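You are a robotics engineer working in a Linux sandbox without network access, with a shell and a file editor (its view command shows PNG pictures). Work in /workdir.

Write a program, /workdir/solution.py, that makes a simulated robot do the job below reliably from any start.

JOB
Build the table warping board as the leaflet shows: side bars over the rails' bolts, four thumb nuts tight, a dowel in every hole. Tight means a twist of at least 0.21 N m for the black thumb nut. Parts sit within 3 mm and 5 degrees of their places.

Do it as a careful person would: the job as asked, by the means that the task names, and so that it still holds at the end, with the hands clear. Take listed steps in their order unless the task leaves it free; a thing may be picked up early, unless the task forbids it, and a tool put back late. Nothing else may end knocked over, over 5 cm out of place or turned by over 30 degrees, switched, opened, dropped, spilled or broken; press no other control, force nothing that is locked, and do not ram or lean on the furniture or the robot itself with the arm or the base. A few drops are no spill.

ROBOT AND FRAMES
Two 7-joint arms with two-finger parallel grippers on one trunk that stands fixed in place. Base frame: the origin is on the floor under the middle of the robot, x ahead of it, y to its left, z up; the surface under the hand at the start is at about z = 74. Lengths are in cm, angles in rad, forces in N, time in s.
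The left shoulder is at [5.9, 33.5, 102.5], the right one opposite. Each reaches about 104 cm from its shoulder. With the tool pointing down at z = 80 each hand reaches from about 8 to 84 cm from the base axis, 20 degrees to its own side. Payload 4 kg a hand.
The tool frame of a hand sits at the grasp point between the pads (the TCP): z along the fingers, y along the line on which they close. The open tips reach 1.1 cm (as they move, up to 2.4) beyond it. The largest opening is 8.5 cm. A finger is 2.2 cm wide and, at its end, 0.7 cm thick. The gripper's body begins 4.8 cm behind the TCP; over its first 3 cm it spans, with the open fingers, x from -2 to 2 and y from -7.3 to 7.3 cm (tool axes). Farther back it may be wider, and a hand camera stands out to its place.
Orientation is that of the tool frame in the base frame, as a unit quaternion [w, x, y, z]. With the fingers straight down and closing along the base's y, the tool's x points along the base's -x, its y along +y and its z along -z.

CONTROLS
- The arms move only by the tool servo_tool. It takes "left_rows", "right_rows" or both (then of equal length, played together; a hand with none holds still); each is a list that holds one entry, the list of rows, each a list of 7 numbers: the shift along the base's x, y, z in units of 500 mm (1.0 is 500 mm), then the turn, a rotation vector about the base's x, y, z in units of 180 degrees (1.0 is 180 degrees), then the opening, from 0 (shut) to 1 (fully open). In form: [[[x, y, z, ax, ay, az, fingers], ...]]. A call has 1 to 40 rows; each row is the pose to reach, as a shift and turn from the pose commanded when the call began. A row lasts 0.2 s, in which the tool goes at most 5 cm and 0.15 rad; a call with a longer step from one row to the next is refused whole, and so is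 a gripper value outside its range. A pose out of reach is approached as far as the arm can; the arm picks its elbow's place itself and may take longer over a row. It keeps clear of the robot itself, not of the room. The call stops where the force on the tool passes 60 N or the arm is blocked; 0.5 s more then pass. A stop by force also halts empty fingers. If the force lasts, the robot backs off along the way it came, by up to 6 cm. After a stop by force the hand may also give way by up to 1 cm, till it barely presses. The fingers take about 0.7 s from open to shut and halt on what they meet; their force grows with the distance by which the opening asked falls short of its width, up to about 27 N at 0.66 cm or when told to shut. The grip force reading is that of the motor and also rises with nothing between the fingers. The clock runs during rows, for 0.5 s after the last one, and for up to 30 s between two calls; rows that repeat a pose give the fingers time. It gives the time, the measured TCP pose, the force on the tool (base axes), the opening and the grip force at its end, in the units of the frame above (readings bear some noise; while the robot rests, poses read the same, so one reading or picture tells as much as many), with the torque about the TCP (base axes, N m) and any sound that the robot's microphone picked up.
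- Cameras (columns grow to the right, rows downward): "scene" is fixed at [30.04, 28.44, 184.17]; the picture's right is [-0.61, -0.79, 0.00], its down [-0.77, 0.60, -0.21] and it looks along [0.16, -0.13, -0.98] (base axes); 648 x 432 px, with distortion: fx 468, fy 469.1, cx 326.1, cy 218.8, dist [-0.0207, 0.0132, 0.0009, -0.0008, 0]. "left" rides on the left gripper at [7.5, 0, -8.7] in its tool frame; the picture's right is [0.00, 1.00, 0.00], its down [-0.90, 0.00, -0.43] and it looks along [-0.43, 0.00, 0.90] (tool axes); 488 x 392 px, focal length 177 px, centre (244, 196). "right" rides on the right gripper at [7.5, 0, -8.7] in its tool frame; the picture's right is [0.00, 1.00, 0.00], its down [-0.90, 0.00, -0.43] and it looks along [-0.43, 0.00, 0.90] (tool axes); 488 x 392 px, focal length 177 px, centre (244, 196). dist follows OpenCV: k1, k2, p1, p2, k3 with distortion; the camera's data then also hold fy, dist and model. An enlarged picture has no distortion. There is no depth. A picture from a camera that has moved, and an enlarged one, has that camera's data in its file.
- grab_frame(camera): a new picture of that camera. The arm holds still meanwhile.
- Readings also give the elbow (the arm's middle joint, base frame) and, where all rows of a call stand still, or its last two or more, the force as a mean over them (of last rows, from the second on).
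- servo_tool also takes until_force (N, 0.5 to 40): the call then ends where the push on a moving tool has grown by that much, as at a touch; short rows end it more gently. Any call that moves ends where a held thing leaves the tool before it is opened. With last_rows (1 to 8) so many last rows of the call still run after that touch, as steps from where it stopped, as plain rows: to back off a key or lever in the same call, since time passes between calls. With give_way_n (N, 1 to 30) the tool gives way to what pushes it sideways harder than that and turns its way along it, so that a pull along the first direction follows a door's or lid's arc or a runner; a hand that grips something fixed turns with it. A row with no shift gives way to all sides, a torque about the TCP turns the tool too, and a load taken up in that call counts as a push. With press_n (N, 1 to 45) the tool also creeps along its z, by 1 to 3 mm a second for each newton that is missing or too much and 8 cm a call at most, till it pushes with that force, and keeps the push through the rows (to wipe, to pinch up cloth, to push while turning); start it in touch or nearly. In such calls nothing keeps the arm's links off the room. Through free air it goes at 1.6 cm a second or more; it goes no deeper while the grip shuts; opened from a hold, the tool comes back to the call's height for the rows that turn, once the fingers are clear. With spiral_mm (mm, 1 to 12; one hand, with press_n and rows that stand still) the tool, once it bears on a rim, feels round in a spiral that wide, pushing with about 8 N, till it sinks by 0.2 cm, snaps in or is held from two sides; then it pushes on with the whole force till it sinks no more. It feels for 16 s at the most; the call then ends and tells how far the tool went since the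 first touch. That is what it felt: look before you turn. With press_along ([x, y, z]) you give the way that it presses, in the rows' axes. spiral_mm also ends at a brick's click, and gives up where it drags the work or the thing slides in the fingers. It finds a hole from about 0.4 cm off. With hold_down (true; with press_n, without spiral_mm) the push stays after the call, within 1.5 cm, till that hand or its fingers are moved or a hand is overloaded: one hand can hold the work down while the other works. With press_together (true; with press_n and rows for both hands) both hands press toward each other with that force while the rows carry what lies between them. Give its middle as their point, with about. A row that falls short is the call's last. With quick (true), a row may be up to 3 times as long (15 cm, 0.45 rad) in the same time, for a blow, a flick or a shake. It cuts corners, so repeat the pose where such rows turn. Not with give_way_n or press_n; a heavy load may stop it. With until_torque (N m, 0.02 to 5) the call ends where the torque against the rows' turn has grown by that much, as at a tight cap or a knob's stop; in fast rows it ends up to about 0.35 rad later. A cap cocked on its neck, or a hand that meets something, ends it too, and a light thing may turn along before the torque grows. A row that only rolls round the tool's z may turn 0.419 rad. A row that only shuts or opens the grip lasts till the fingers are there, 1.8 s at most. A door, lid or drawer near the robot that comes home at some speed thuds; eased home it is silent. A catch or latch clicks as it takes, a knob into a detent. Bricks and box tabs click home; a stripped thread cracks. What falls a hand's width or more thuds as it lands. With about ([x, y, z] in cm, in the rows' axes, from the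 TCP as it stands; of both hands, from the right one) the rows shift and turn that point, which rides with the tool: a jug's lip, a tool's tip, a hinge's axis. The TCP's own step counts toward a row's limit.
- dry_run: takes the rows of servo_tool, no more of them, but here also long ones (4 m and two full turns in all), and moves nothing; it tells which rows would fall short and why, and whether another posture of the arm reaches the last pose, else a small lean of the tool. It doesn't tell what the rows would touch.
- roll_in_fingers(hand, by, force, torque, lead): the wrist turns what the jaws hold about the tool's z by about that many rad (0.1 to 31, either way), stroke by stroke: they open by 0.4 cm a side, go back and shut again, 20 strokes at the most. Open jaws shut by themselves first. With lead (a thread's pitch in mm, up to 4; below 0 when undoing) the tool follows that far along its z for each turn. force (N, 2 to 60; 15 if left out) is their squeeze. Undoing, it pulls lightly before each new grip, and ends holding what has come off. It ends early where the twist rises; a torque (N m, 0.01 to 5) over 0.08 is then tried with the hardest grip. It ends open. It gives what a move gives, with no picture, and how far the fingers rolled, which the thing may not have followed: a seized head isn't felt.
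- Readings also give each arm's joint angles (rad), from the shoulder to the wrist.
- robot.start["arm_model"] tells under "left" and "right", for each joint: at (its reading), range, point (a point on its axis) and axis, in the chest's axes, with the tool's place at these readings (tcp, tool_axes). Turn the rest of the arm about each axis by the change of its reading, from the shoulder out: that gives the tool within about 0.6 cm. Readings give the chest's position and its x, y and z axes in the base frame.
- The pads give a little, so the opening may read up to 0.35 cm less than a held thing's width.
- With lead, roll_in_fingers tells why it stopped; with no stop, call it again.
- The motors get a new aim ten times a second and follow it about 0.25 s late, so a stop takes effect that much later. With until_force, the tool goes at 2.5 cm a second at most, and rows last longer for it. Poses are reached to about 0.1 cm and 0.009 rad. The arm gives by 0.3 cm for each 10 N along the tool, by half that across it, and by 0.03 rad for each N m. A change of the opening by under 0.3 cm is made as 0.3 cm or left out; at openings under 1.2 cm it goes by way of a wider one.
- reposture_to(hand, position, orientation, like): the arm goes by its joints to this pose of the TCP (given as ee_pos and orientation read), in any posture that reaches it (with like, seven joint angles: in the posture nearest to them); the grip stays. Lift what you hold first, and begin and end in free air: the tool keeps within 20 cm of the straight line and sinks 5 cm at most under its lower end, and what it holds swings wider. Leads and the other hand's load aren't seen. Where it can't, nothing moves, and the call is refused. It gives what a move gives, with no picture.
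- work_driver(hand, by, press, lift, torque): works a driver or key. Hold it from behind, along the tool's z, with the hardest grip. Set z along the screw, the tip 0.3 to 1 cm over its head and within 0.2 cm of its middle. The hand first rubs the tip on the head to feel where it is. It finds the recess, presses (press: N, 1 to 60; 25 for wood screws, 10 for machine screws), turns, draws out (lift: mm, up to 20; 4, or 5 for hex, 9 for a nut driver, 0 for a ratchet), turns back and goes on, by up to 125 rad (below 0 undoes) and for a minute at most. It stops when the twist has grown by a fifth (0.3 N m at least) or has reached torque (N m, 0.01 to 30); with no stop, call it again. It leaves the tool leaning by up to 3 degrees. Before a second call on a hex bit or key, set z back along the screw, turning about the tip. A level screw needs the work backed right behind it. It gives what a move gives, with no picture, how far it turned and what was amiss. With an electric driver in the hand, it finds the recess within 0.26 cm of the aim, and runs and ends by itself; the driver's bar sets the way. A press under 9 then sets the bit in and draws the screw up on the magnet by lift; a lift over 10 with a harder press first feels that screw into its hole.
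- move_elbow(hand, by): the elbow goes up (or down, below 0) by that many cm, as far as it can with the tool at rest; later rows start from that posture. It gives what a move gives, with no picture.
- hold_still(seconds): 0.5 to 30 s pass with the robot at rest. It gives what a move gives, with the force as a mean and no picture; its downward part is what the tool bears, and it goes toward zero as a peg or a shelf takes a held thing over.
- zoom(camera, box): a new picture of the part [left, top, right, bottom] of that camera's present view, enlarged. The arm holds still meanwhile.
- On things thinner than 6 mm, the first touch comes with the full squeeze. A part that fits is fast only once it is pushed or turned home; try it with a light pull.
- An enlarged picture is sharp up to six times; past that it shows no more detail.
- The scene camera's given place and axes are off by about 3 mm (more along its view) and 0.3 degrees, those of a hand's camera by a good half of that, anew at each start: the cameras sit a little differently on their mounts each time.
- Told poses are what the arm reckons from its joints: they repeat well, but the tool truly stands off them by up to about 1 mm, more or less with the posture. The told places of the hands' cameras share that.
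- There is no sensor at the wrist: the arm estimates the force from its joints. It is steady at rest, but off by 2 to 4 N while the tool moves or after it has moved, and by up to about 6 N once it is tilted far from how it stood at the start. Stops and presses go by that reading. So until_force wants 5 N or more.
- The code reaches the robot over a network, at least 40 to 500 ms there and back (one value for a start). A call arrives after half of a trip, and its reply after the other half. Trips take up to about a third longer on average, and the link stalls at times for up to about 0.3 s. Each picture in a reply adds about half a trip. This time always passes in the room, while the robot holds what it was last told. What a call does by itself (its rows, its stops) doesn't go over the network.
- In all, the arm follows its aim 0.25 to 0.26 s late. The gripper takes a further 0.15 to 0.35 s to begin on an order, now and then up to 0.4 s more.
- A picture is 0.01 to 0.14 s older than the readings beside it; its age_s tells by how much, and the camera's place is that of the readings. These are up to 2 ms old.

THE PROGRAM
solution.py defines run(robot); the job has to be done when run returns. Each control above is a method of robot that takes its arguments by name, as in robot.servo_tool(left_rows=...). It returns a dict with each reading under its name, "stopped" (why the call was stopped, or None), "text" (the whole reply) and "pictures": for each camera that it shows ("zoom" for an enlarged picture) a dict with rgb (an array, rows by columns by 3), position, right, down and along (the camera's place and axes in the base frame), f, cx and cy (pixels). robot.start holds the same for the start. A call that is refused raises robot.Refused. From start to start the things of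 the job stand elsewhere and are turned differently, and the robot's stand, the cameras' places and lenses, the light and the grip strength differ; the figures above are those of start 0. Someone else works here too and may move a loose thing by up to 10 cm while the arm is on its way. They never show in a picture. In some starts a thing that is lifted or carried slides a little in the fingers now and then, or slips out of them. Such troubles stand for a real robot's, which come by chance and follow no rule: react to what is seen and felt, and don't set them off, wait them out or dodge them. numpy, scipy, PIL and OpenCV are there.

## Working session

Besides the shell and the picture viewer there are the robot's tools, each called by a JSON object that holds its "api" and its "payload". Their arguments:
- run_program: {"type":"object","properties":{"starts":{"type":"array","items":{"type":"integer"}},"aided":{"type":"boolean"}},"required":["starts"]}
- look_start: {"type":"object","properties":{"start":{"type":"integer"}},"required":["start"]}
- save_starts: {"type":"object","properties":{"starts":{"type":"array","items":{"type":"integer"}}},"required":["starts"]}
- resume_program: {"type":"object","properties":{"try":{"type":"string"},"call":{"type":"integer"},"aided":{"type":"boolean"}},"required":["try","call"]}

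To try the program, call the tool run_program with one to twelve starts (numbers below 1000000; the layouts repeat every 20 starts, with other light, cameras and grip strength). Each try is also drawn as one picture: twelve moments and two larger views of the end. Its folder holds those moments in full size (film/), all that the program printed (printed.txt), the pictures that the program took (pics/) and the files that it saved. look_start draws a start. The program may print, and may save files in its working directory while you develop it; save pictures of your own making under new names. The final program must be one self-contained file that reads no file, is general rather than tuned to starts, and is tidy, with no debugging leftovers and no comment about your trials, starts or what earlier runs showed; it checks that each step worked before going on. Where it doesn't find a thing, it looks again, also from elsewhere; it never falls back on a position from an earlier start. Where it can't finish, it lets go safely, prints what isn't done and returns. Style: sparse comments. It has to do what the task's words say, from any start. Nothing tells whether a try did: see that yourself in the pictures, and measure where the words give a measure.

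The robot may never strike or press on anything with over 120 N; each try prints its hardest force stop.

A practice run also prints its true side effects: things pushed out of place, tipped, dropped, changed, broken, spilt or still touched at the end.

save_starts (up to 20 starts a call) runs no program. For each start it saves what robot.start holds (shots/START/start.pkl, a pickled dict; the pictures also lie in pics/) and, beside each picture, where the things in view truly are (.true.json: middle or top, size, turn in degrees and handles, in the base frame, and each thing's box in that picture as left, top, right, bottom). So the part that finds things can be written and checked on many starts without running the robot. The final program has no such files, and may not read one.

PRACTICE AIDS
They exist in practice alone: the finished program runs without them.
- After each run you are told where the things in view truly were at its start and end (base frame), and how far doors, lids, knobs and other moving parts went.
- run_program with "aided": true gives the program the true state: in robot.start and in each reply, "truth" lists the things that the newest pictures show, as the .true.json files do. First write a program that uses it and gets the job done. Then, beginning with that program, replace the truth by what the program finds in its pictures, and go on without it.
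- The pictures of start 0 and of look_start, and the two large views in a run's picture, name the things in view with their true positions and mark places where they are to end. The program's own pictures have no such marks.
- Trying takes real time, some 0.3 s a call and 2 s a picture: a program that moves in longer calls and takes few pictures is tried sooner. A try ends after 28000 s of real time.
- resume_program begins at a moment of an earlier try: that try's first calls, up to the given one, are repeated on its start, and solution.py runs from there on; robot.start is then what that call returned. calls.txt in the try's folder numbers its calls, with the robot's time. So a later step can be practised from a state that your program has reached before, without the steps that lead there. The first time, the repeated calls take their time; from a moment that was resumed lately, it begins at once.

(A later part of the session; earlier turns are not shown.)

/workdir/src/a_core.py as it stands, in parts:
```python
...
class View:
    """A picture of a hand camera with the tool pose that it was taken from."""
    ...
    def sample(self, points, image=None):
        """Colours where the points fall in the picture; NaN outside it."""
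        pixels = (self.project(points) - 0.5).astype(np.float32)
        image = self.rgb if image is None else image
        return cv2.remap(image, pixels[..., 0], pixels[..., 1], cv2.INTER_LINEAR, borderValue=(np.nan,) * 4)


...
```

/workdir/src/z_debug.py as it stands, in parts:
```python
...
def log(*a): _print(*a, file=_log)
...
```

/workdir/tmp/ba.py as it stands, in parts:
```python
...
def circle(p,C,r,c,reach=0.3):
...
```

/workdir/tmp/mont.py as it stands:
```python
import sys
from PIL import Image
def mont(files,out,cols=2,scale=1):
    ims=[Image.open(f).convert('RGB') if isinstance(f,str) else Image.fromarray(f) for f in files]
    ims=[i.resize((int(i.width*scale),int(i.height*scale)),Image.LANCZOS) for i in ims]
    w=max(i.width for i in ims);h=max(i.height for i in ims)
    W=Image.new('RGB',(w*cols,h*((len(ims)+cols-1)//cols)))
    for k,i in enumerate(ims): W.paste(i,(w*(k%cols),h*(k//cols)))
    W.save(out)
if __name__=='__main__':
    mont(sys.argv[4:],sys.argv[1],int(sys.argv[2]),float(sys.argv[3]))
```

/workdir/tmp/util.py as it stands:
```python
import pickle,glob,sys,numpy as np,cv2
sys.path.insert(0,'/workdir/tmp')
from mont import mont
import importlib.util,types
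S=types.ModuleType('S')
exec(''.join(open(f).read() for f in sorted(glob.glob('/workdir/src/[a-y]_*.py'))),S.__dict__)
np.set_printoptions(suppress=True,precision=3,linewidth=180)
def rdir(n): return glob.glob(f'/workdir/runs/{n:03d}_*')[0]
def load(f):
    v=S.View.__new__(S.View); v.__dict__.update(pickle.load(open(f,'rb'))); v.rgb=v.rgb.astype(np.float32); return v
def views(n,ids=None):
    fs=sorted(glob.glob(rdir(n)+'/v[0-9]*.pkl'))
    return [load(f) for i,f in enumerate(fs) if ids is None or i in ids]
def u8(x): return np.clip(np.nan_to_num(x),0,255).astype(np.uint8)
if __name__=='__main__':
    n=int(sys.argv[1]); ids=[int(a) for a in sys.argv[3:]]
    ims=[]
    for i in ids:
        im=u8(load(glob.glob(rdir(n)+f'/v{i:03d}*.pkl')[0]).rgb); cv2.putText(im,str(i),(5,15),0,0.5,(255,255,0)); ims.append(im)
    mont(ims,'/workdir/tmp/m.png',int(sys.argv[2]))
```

{"api": "run_program", "payload": {"starts": [11,14,15,16,17,18,19], "aided": true}}

```text
start 11: the program ran to its end; ended at 18 s after 11 calls; force stops 0; side effects: none; picture: runs/008_start11/film.png
truly, at the start (base frame, cm): head rail middle [50.0, 16.6, 75.7], turned -91.0 degrees; foot rail middle [36.7, 46.0, 76.3], turned -8.0 degrees; side bar middle [37.7, 53.0, 75.8], turned -98.0 degrees; side bar middle [35.9, 60.8, 75.8], turned 81.0 degrees; birch dowel middle [39.5, -5.7, 80.3], turned -90.0 degrees; birch dowel middle [39.5, -10.2, 80.3], turned -90.0 degrees; birch dowel middle [39.5, -14.7, 80.3], turned -90.0 degrees; birch dowel middle [39.5, -19.2, 80.3], turned -90.0 degrees; birch dowel middle [44.0, -5.7, 80.3], turned -90.0 degrees; birch dowel middle [44.0, -10.2, 80.3], turned -90.0 degrees; birch dowel middle [44.0, -14.7, 80.3], turned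 -90.0 degrees; birch dowel middle [44.0, -19.2, 80.3], turned -90.0 degrees; birch dowel middle [48.5, -5.7, 80.3], turned -90.0 degrees; birch dowel middle [48.5, -10.2, 80.3], turned -90.0 degrees; birch dowel middle [48.5, -14.7, 80.3], turned -90.0 degrees; birch dowel middle [48.5, -19.2, 80.3], turned -90.0 degrees
truly, at the end (base frame, cm): head rail middle [50.0, 16.6, 75.7], turned -91.0 degrees; foot rail middle [36.7, 46.0, 76.3], turned -8.0 degrees; side bar middle [37.7, 53.0, 75.8], turned -98.0 degrees; side bar middle [35.9, 60.8, 75.8], turned 81.0 degrees; birch dowel middle [39.5, -5.7, 80.3], turned -90.0 degrees; birch dowel middle [39.5, -10.2, 80.3], turned -90.0 degrees; birch dowel middle [39.5, -14.7, 80.3], turned -90.0 degrees; birch dowel middle [39.5, -19.2, 80.3], turned -90.0 degrees; birch dowel middle [44.0, -5.7, 80.3], turned -90.0 degrees; birch dowel middle [44.0, -10.2, 80.3], turned -90.0 degrees; birch dowel middle [44.0, -14.7, 80.3], turned -90.0 degrees; birch dowel middle [44.0, -19.2, 80.3], turned -90.0 degrees; birch dowel middle [48.5, -5.7, 80.3], turned -90.0 degrees; birch dowel middle [48.5, -10.2, 80.3], turned -90.0 degrees; birch dowel middle [48.5, -14.7, 80.3], turned -90.0 degrees; birch dowel middle [48.5, -19.2, 80.3], turned -90.0 degrees

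start 14: the program ran to its end; ended at 14 s after 11 calls; force stops 0; side effects: none; picture: runs/008_start14/film.png
truly, at the start (base frame, cm): head rail middle [54.8, 25.5, 75.7], turned -87.0 degrees; foot rail middle [44.7, 50.0, 76.3], turned 179.0 degrees; side bar middle [42.6, 58.4, 75.8], turned -87.0 degrees; side bar middle [42.2, 65.4, 75.8], turned -87.0 degrees; birch dowel middle [44.5, -0.8, 80.3], turned -90.0 degrees; birch dowel middle [44.5, -5.3, 80.3], turned -90.0 degrees; birch dowel middle [44.5, -9.8, 80.3], turned -90.0 degrees; birch dowel middle [44.5, -14.3, 80.3], turned -90.0 degrees; birch dowel middle [49.0, -0.8, 80.3], turned -90.0 degrees; birch dowel middle [49.0, -5.3, 80.3], turned -90.0 degrees; birch dowel middle [49.0, -9.8, 80.3], turned -90.0 degrees; birch dowel middle [49.0, -14.3, 80.3], turned -90.0 degrees; birch dowel middle [53.5, -0.8, 80.3], turned -90.0 degrees; birch dowel middle [53.5, -5.3, 80.3], turned -90.0 degrees; birch dowel middle [53.5, -9.8, 80.3], turned -90.0 degrees; birch dowel middle [53.5, -14.3, 80.3], turned -90.0 degrees
truly, at the end (base frame, cm): head rail middle [54.8, 25.5, 75.7], turned -87.0 degrees; foot rail middle [44.7, 50.0, 76.3], turned 179.0 degrees; side bar middle [42.6, 58.4, 75.8], turned -87.0 degrees; side bar middle [42.2, 65.4, 75.8], turned -87.0 degrees; birch dowel middle [44.5, -0.8, 80.3], turned -90.0 degrees; birch dowel middle [44.5, -5.3, 80.3], turned -90.0 degrees; birch dowel middle [44.5, -9.8, 80.3], turned -90.0 degrees; birch dowel middle [44.5, -14.3, 80.3], turned -90.0 degrees; birch dowel middle [49.0, -0.8, 80.3], turned -90.0 degrees; birch dowel middle [49.0, -5.3, 80.3], turned -90.0 degrees; birch dowel middle [49.0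, -9.8, 80.3], turned -90.0 degrees; birch dowel middle [49.0, -14.3, 80.3], turned -90.0 degrees; birch dowel middle [53.5, -0.8, 80.3], turned -90.0 degrees; birch dowel middle [53.5, -5.3, 80.3], turned -90.0 degrees; birch dowel middle [53.5, -9.8, 80.3], turned -90.0 degrees; birch dowel middle [53.5, -14.3, 80.3], turned -90.0 degrees

start 15: the program ran to its end; ended at 18 s after 11 calls; force stops 0; side effects: none; picture: runs/008_start15/film.png
truly, at the start (base frame, cm): head rail middle [49.1, 22.1, 75.7], turned -93.0 degrees; foot rail middle [44.7, 49.0, 76.3], turned 2.0 degrees; side bar middle [44.4, 56.0, 75.8], turned -88.0 degrees; side bar middle [44.2, 63.0, 75.8], turned -88.0 degrees; birch dowel middle [39.5, -5.7, 80.3], turned -90.0 degrees; birch dowel middle [39.5, -10.2, 80.3], turned -90.0 degrees; birch dowel middle [39.5, -14.7, 80.3], turned -90.0 degrees; birch dowel middle [39.5, -19.2, 80.3], turned -90.0 degrees; birch dowel middle [44.0, -5.7, 80.3], turned -90.0 degrees; birch dowel middle [44.0, -10.2, 80.3], turned -90.0 degrees; birch dowel middle [44.0, -14.7, 80.3], turned -90.0 degrees; birch dowel middle [44.0, -19.2, 80.3], turned -90.0 degrees; birch dowel middle [48.5, -5.7, 80.3], turned -90.0 degrees; birch dowel middle [48.5, -10.2, 80.3], turned -90.0 degrees; birch dowel middle [48.5, -14.7, 80.3], turned -90.0 degrees; birch dowel middle [48.5, -19.2, 80.3], turned -90.0 degrees
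truly, at the end (base frame, cm): head rail middle [49.1, 22.1, 75.7], turned -93.0 degrees; foot rail middle [44.7, 49.0, 76.3], turned 2.0 degrees; side bar middle [44.4, 56.0, 75.8], turned -88.0 degrees; side bar middle [44.2, 63.0, 75.8], turned -88.0 degrees; birch dowel middle [39.5, -5.7, 80.3], turned -90.0 degrees; birch dowel middle [39.5, -10.2, 80.3], turned -90.0 degrees; birch dowel middle [39.5, -14.7, 80.3], turned -90.0 degrees; birch dowel middle [39.5, -19.2, 80.3], turned -90.0 degrees; birch dowel middle [44.0, -5.7, 80.3], turned -90.0 degrees; birch dowel middle [44.0, -10.2, 80.3], turned -90.0 degrees; birch dowel middle [44.0, -14.7, 80.3], turned -90.0 degrees; birch dowel middle [44.0, -19.2, 80.3], turned -90.0 degrees; birch dowel middle [48.5, -5.7, 80.3], turned -90.0 degrees; birch dowel middle [48.5, -10.2, 80.3], turned -90.0 degrees; birch dowel middle [48.5, -14.7, 80.3], turned -90.0 degrees; birch dowel middle [48.5, -19.2, 80.3], turned -90.0 degrees

start 16: the program ran to its end; ended at 17 s after 11 calls; force stops 0; side effects: none; picture: runs/008_start16/film.png
truly, at the start (base frame, cm): head rail middle [49.3, 16.8, 75.7], turned -88.0 degrees; foot rail middle [38.9, 41.7, 76.3], turned 1.0 degrees; side bar middle [38.7, 48.7, 75.8], turned -89.0 degrees; side bar middle [38.5, 55.7, 75.8], turned -89.0 degrees; birch dowel middle [39.5, -10.7, 80.3], turned -90.0 degrees; birch dowel middle [39.5, -15.2, 80.3], turned -90.0 degrees; birch dowel middle [39.5, -19.7, 80.3], turned -90.0 degrees; birch dowel middle [39.5, -24.2, 80.3], turned -90.0 degrees; birch dowel middle [44.0, -10.7, 80.3], turned -90.0 degrees; birch dowel middle [44.0, -15.2, 80.3], turned -90.0 degrees; birch dowel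 middle [44.0, -19.7, 80.3], turned -90.0 degrees; birch dowel middle [44.0, -24.2, 80.3], turned -90.0 degrees; birch dowel middle [48.5, -10.7, 80.3], turned -90.0 degrees; birch dowel middle [48.5, -15.2, 80.3], turned -90.0 degrees; birch dowel middle [48.5, -19.7, 80.3], turned -90.0 degrees; birch dowel middle [48.5, -24.2, 80.3], turned -90.0 degrees
truly, at the end (base frame, cm): head rail middle [49.3, 16.8, 75.7], turned -88.0 degrees; foot rail middle [38.9, 41.7, 76.3], turned 1.0 degrees; side bar middle [38.7, 48.7, 75.8], turned -89.0 degrees; side bar middle [38.5, 55.7, 75.8], turned -89.0 degrees; birch dowel middle [39.5, -10.7, 80.3], turned -90.0 degrees; birch dowel middle [39.5, -15.2, 80.3], turned -90.0 degrees; birch dowel middle [39.5, -19.7, 80.3], turned -90.0 degrees; birch dowel middle [39.5, -24.2, 80.3], turned -90.0 degrees; birch dowel middle [44.0, -10.7, 80.3], turned -90.0 degrees; birch dowel middle [44.0, -15.2, 80.3], turned -90.0 degrees; birch dowel middle [44.0, -19.7, 80.3], turned -90.0 degrees; birch dowel middle [44.0, -24.2, 80.3], turned -90.0 degrees; birch dowel middle [48.5, -10.7, 80.3], turned -90.0 degrees; birch dowel middle [48.5, -15.2, 80.3], turned -90.0 degrees; birch dowel middle [48.5, -19.7, 80.3], turned -90.0 degrees; birch dowel middle [48.5, -24.2, 80.3], turned -90.0 degrees

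start 17: the program ran to its end; ended at 18 s after 11 calls; force stops 0; side effects: none; picture: runs/008_start17/film.png
truly, at the start (base frame, cm): head rail middle [54.6, 21.9, 75.7], turned -89.0 degrees; foot rail middle [43.0, 46.7, 76.3], turned -2.0 degrees; side bar middle [43.3, 53.7, 75.8], turned -92.0 degrees; side bar middle [43.6, 60.7, 75.8], turned -92.0 degrees; birch dowel middle [45.6, -7.2, 80.3], turned -82.0 degrees; birch dowel middle [46.3, -11.6, 80.3], turned -82.0 degrees; birch dowel middle [46.9, -16.1, 80.3], turned -82.0 degrees; birch dowel middle [47.6, -20.5, 80.3], turned -82.0 degrees; birch dowel middle [50.1, -6.5, 80.3], turned -82.0 degrees; birch dowel middle [50.7, -11.0, 80.3], turned -82.0 degrees; birch dowel middle [51.4, -15.4, 80.3], turned -82.0 degrees; birch dowel middle [52.0, -19.9, 80.3], turned -82.0 degrees; birch dowel middle [54.5, -5.9, 80.3], turned -82.0 degrees; birch dowel middle [55.2, -10.3, 80.3], turned -82.0 degrees; birch dowel middle [55.8, -14.8, 80.3], turned -82.0 degrees; birch dowel middle [56.5, -19.2, 80.3], turned -82.0 degrees
truly, at the end (base frame, cm): head rail middle [54.6, 21.9, 75.7], turned -89.0 degrees; foot rail middle [43.0, 46.7, 76.3], turned -2.0 degrees; side bar middle [43.3, 53.7, 75.8], turned -92.0 degrees; side bar middle [43.6, 60.7, 75.8], turned -92.0 degrees; birch dowel middle [45.6, -7.2, 80.3], turned -82.0 degrees; birch dowel middle [46.3, -11.6, 80.3], turned -82.0 degrees; birch dowel middle [46.9, -16.1, 80.3], turned -82.0 degrees; birch dowel middle [47.6, -20.5, 80.3], turned -82.0 degrees; birch dowel middle [50.1, -6.5, 80.3], turned -82.0 degrees; birch dowel middle [50.7, -11.0, 80.3], turned -82.0 degrees; birch dowel middle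 [51.4, -15.4, 80.3], turned -82.0 degrees; birch dowel middle [52.0, -19.9, 80.3], turned -82.0 degrees; birch dowel middle [54.5, -5.9, 80.3], turned -82.0 degrees; birch dowel middle [55.2, -10.3, 80.3], turned -82.0 degrees; birch dowel middle [55.8, -14.8, 80.3], turned -82.0 degrees; birch dowel middle [56.5, -19.2, 80.3], turned -82.0 degrees

start 18: the program ran to its end; ended at 16 s after 11 calls; force stops 0; side effects: none; picture: runs/008_start18/film.png
truly, at the start (base frame, cm): head rail middle [60.0, 27.5, 75.7], turned -83.0 degrees; foot rail middle [57.0, 53.5, 76.3], turned 2.0 degrees; side bar middle [56.7, 60.5, 75.8], turned -88.0 degrees; side bar middle [56.5, 67.5, 75.8], turned -88.0 degrees; birch dowel middle [51.2, -0.9, 80.3], turned -89.0 degrees; birch dowel middle [51.2, -5.4, 80.3], turned -89.0 degrees; birch dowel middle [51.2, -9.9, 80.3], turned -89.0 degrees; birch dowel middle [51.3, -14.4, 80.3], turned -89.0 degrees; birch dowel middle [55.7, -0.9, 80.3], turned -89.0 degrees; birch dowel middle [55.7, -5.4, 80.3], turned -89.0 degrees; birch dowel middle [55.7, -9.9, 80.3], turned -89.0 degrees; birch dowel middle [55.8, -14.4, 80.3], turned -89.0 degrees; birch dowel middle [60.2, -0.9, 80.3], turned -89.0 degrees; birch dowel middle [60.2, -5.4, 80.3], turned -89.0 degrees; birch dowel middle [60.2, -9.9, 80.3], turned -89.0 degrees; birch dowel middle [60.3, -14.4, 80.3], turned -89.0 degrees
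truly, at the end (base frame, cm): head rail middle [60.0, 27.5, 75.7], turned -83.0 degrees; foot rail middle [57.0, 53.5, 76.3], turned 2.0 degrees; side bar middle [56.7, 60.5, 75.8], turned -88.0 degrees; side bar middle [56.5, 67.5, 75.8], turned -88.0 degrees; birch dowel middle [51.2, -0.9, 80.3], turned -89.0 degrees; birch dowel middle [51.2, -5.4, 80.3], turned -89.0 degrees; birch dowel middle [51.2, -9.9, 80.3], turned -89.0 degrees; birch dowel middle [51.3, -14.4, 80.3], turned -89.0 degrees; birch dowel middle [55.7, -0.9, 80.3], turned -89.0 degrees; birch dowel middle [55.7, -5.4, 80.3], turned -89.0 degrees; birch dowel middle [55.7, -9.9, 80.3], turned -89.0 degrees; birch dowel middle [55.8, -14.4, 80.3], turned -89.0 degrees; birch dowel middle [60.2, -0.9, 80.3], turned -89.0 degrees; birch dowel middle [60.2, -5.4, 80.3], turned -89.0 degrees; birch dowel middle [60.2, -9.9, 80.3], turned -89.0 degrees; birch dowel middle [60.3, -14.4, 80.3], turned -89.0 degrees

start 19: the program ran to its end; ended at 18 s after 11 calls; force stops 0; side effects: none; picture: runs/008_start19/film.png
truly, at the start (base frame, cm): head rail middle [48.2, 20.1, 75.7], turned 88.0 degrees; foot rail middle [46.4, 46.1, 76.3], turned 178.0 degrees; side bar middle [45.4, 53.9, 75.8], turned -90.0 degrees; side bar middle [40.0, 63.4, 75.8], turned 87.0 degrees; birch dowel middle [39.5, -5.7, 80.3], turned -90.0 degrees; birch dowel middle [39.5, -10.2, 80.3], turned -90.0 degrees; birch dowel middle [39.5, -14.7, 80.3], turned -90.0 degrees; birch dowel middle [39.5, -19.2, 80.3], turned -90.0 degrees; birch dowel middle [44.0, -5.7, 80.3], turned -90.0 degrees; birch dowel middle [44.0, -10.2, 80.3], turned -90.0 degrees; birch dowel middle [44.0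, -14.7, 80.3], turned -90.0 degrees; birch dowel middle [44.0, -19.2, 80.3], turned -90.0 degrees; birch dowel middle [48.5, -5.7, 80.3], turned -90.0 degrees; birch dowel middle [48.5, -10.2, 80.3], turned -90.0 degrees; birch dowel middle [48.5, -14.7, 80.3], turned -90.0 degrees; birch dowel middle [48.5, -19.2, 80.3], turned -90.0 degrees
truly, at the end (base frame, cm): head rail middle [48.2, 20.1, 75.7], turned 88.0 degrees; foot rail middle [46.4, 46.1, 76.3], turned 178.0 degrees; side bar middle [45.4, 53.9, 75.8], turned -90.0 degrees; side bar middle [40.0, 63.4, 75.8], turned 87.0 degrees; birch dowel middle [39.5, -5.7, 80.3], turned -90.0 degrees; birch dowel middle [39.5, -10.2, 80.3], turned -90.0 degrees; birch dowel middle [39.5, -14.7, 80.3], turned -90.0 degrees; birch dowel middle [39.5, -19.2, 80.3], turned -90.0 degrees; birch dowel middle [44.0, -5.7, 80.3], turned -90.0 degrees; birch dowel middle [44.0, -10.2, 80.3], turned -90.0 degrees; birch dowel middle [44.0, -14.7, 80.3], turned -90.0 degrees; birch dowel middle [44.0, -19.2, 80.3], turned -90.0 degrees; birch dowel middle [48.5, -5.7, 80.3], turned -90.0 degrees; birch dowel middle [48.5, -10.2, 80.3], turned -90.0 degrees; birch dowel middle [48.5, -14.7, 80.3], turned -90.0 degrees; birch dowel middle [48.5, -19.2, 80.3], turned -90.0 degrees
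```

```bash
cd /workdir
cat > tmp/surv.py <<'E'
from util import *
import json,re
def survey(n):
    d=[x for x in glob.glob(f'/workdir/runs/00[678]_start{n}')]
    if not d: return None
    vs=[load(f) for f in sorted(glob.glob(d[0]+'/v*.pkl'))][:6]
    s=pickle.load(open(f'/workdir/shots/{n}/start.pkl','rb'))
    st=[S.View(s['pictures'][h],s[h+'_ee_pos'],np.zeros(6)) for h in('left','right')]
    T={}
    for c in ['scene','left','right']:
        for t in json.load(open(f'/workdir/shots/{n}/pics/000_{c}.true.json'))['things']: T[(t['name'],tuple(t['centre']))]=t
    return vs,st,list(T.values())
LAY=[n for n in range(20) if n not in(12,13)]
E
cat > tmp/a1.py <<'E'
from surv import *
X,Y=np.meshgrid(np.arange(85,10,-0.25),np.arange(80,-45,-0.25),indexing='ij')
P=np.stack([X,Y,74+0*X],-1)
ims=[]
for n in LAY:
    vs,st,T=survey(n)
    free=np.zeros(X.shape,bool); 
    for v in [vs[0],vs[1],vs[4]]+st:
        c=v.sample(P,cv2.GaussianBlur(v.rgb,(0,0),0.7))+3
        a=(c[...,0]-c[...,1])/(c[...,0]+c[...,1]); b=(c[...,1]-c[...,2])/(c[...,1]+c[...,2])
        free|=(a<-0.05)&(b>-0.06)&(c[...,1]>35)
    im=np.zeros(X.shape+(3,),np.uint8); im[free]=(60,130,90)
    for sy in(33.5,-33.5):
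        for r in(24.5,70): cv2.circle(im,(int((80-sy)*4),int((85-6)*4)),int(r*4),(255,255,0) if sy>0 else (255,100,255),1)
    h=[t for t in T if t['name']=='head rail'][0]
    cv2.putText(im,f"{n} {h['centre'][:2]}",(5,15),0,0.5,(255,255,255))
    for x in range(20,80,10): cv2.putText(im,str(x),(0,(85-x)*4+4),0,0.35,(255,255,255))
    for y in range(-40,80,20): cv2.putText(im,str(y),((80-y)*4-5,295),0,0.35,(255,255,255))
    ims.append(im)
mont(ims,'/workdir/tmp/m.png',4)
E
cd tmp; python3 a1.py
```

```text
(no output)
```

View /workdir/tmp/m.png

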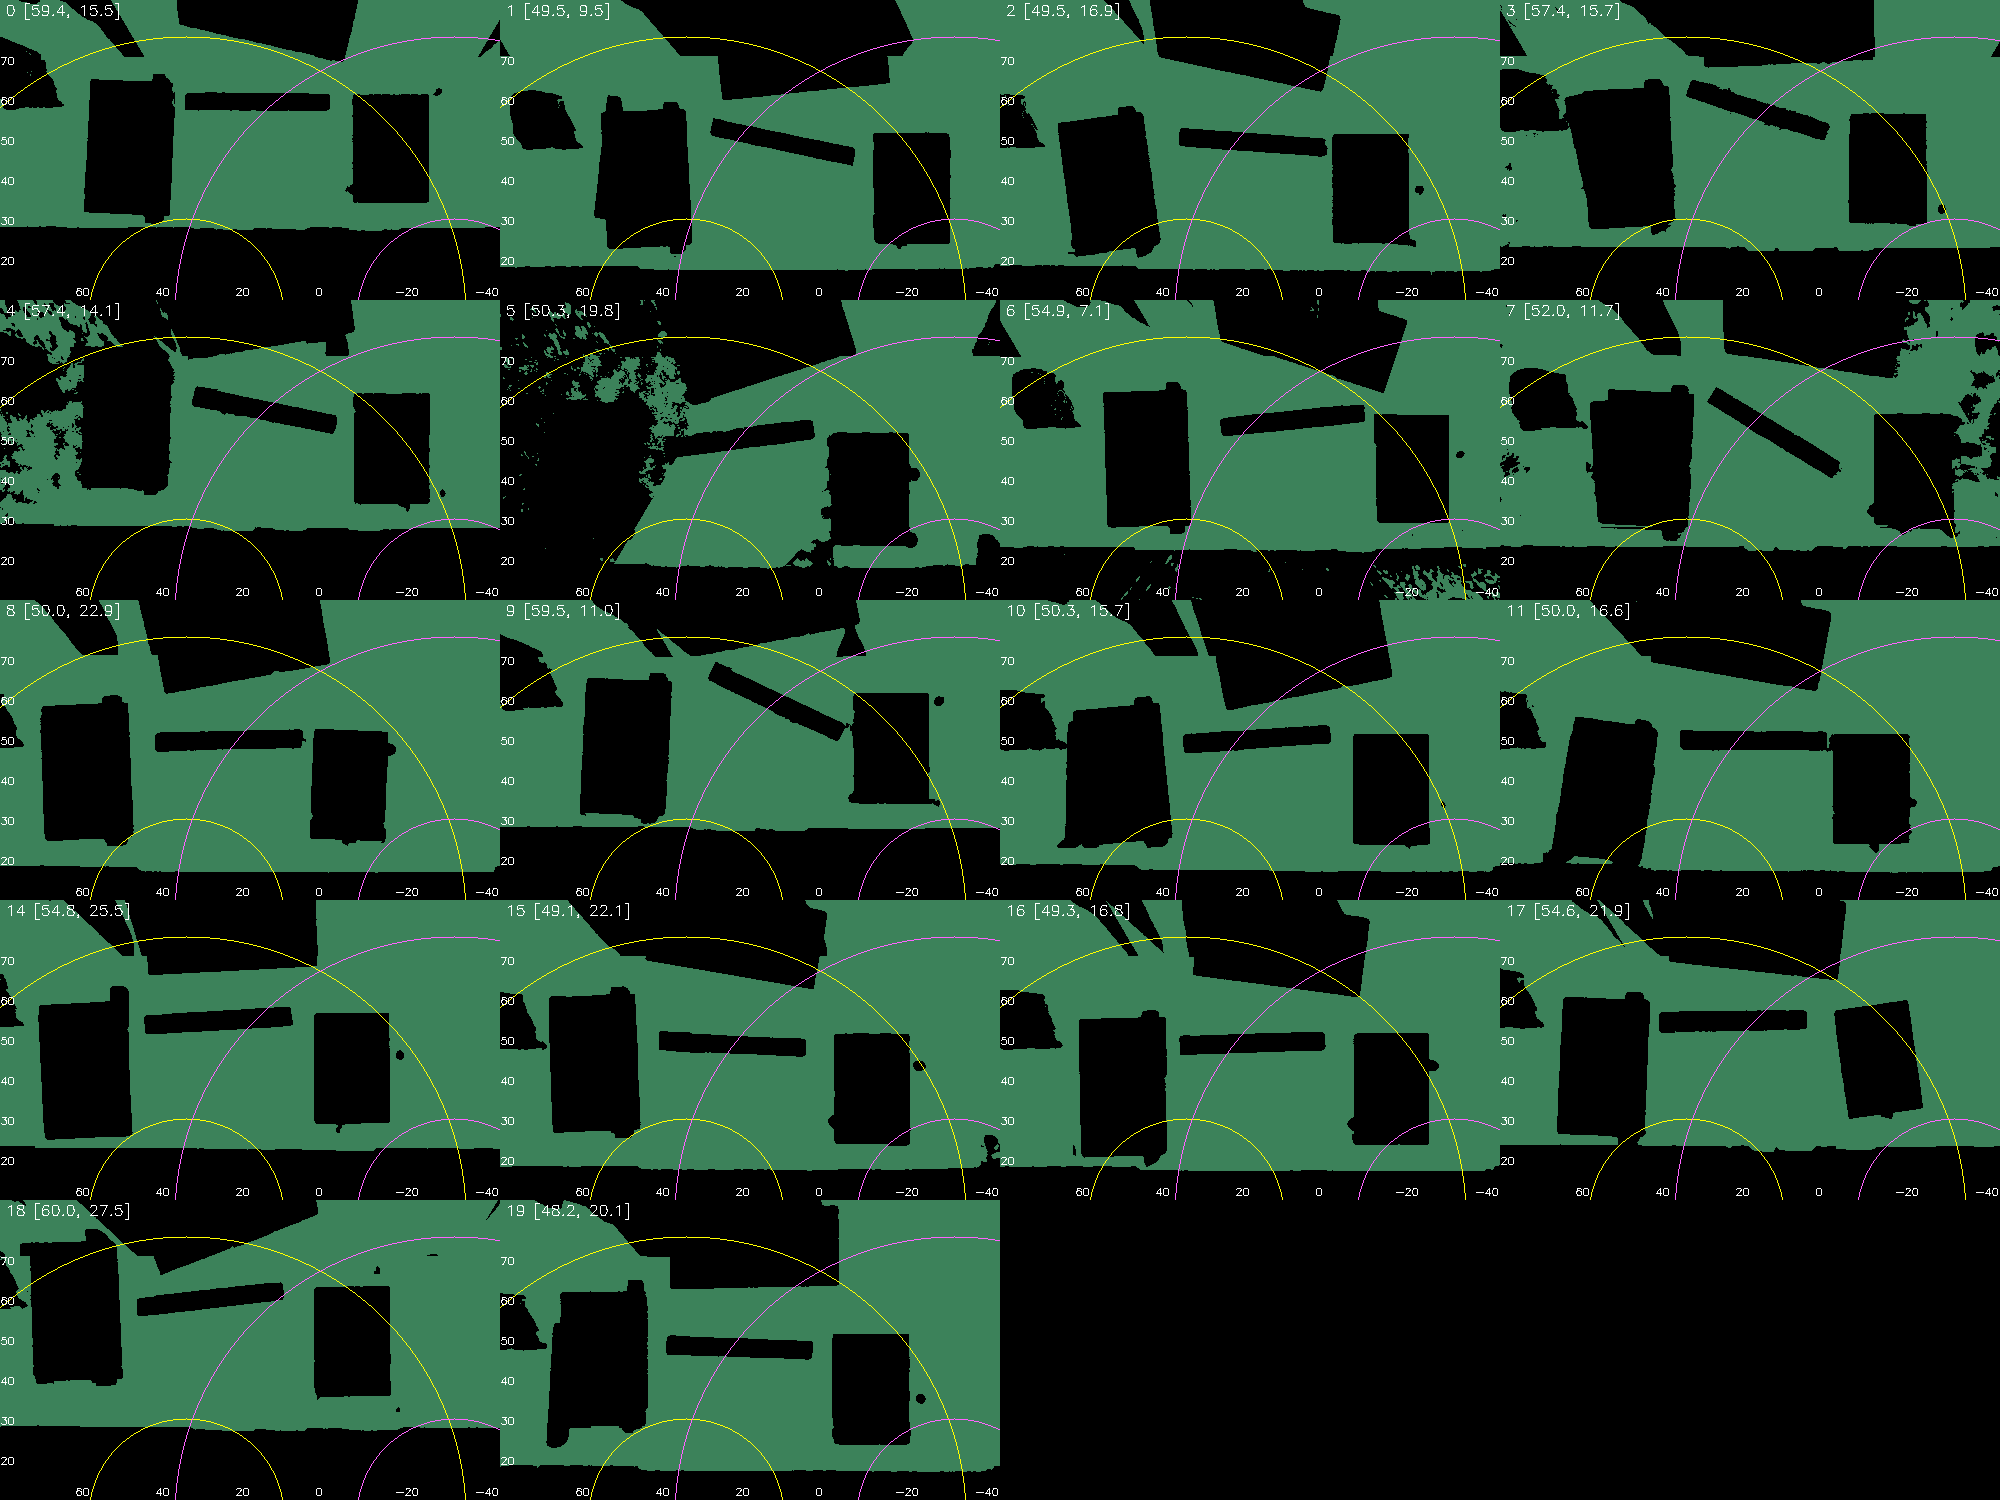

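```bash
cd /workdir; cat > tmp/a2.py <<'E'
from surv import *
ims=[]
for n in LAY:
    vs,st,T=survey(n)
    row=[]
    for v in [vs[5],vs[2]]:
        c=cv2.GaussianBlur(v.rgb,(0,0),1.0)[:270].reshape(-1,3)+4
        a=np.log(c[:,0]/c[:,1]); b=np.log(c[:,2]/c[:,1])
        im=np.full((200,240,3),255,np.uint8)
        x=np.clip((a+0.7)*150,0,239).astype(int); y=np.clip((0.35-b)*150,0,199).astype(int)
        im[y,x]=u8(c)
        cv2.line(im,(105,0),(105,200),(200,200,255));cv2.line(im,(0,52),(240,52),(200,200,255))
        cv2.putText(im,str(n),(5,190),0,0.5,(0,0,0))
        ims.append(im)
mont(ims,'/workdir/tmp/m.png',8)
mont([u8(survey(n)[0][k].rgb[:290]) for n in (4,5,6,7,14,18) for k in (5,2)],'/workdir/tmp/m2.png',4)
E
cd tmp; python3 a2.py
```

```text
(no output)
```

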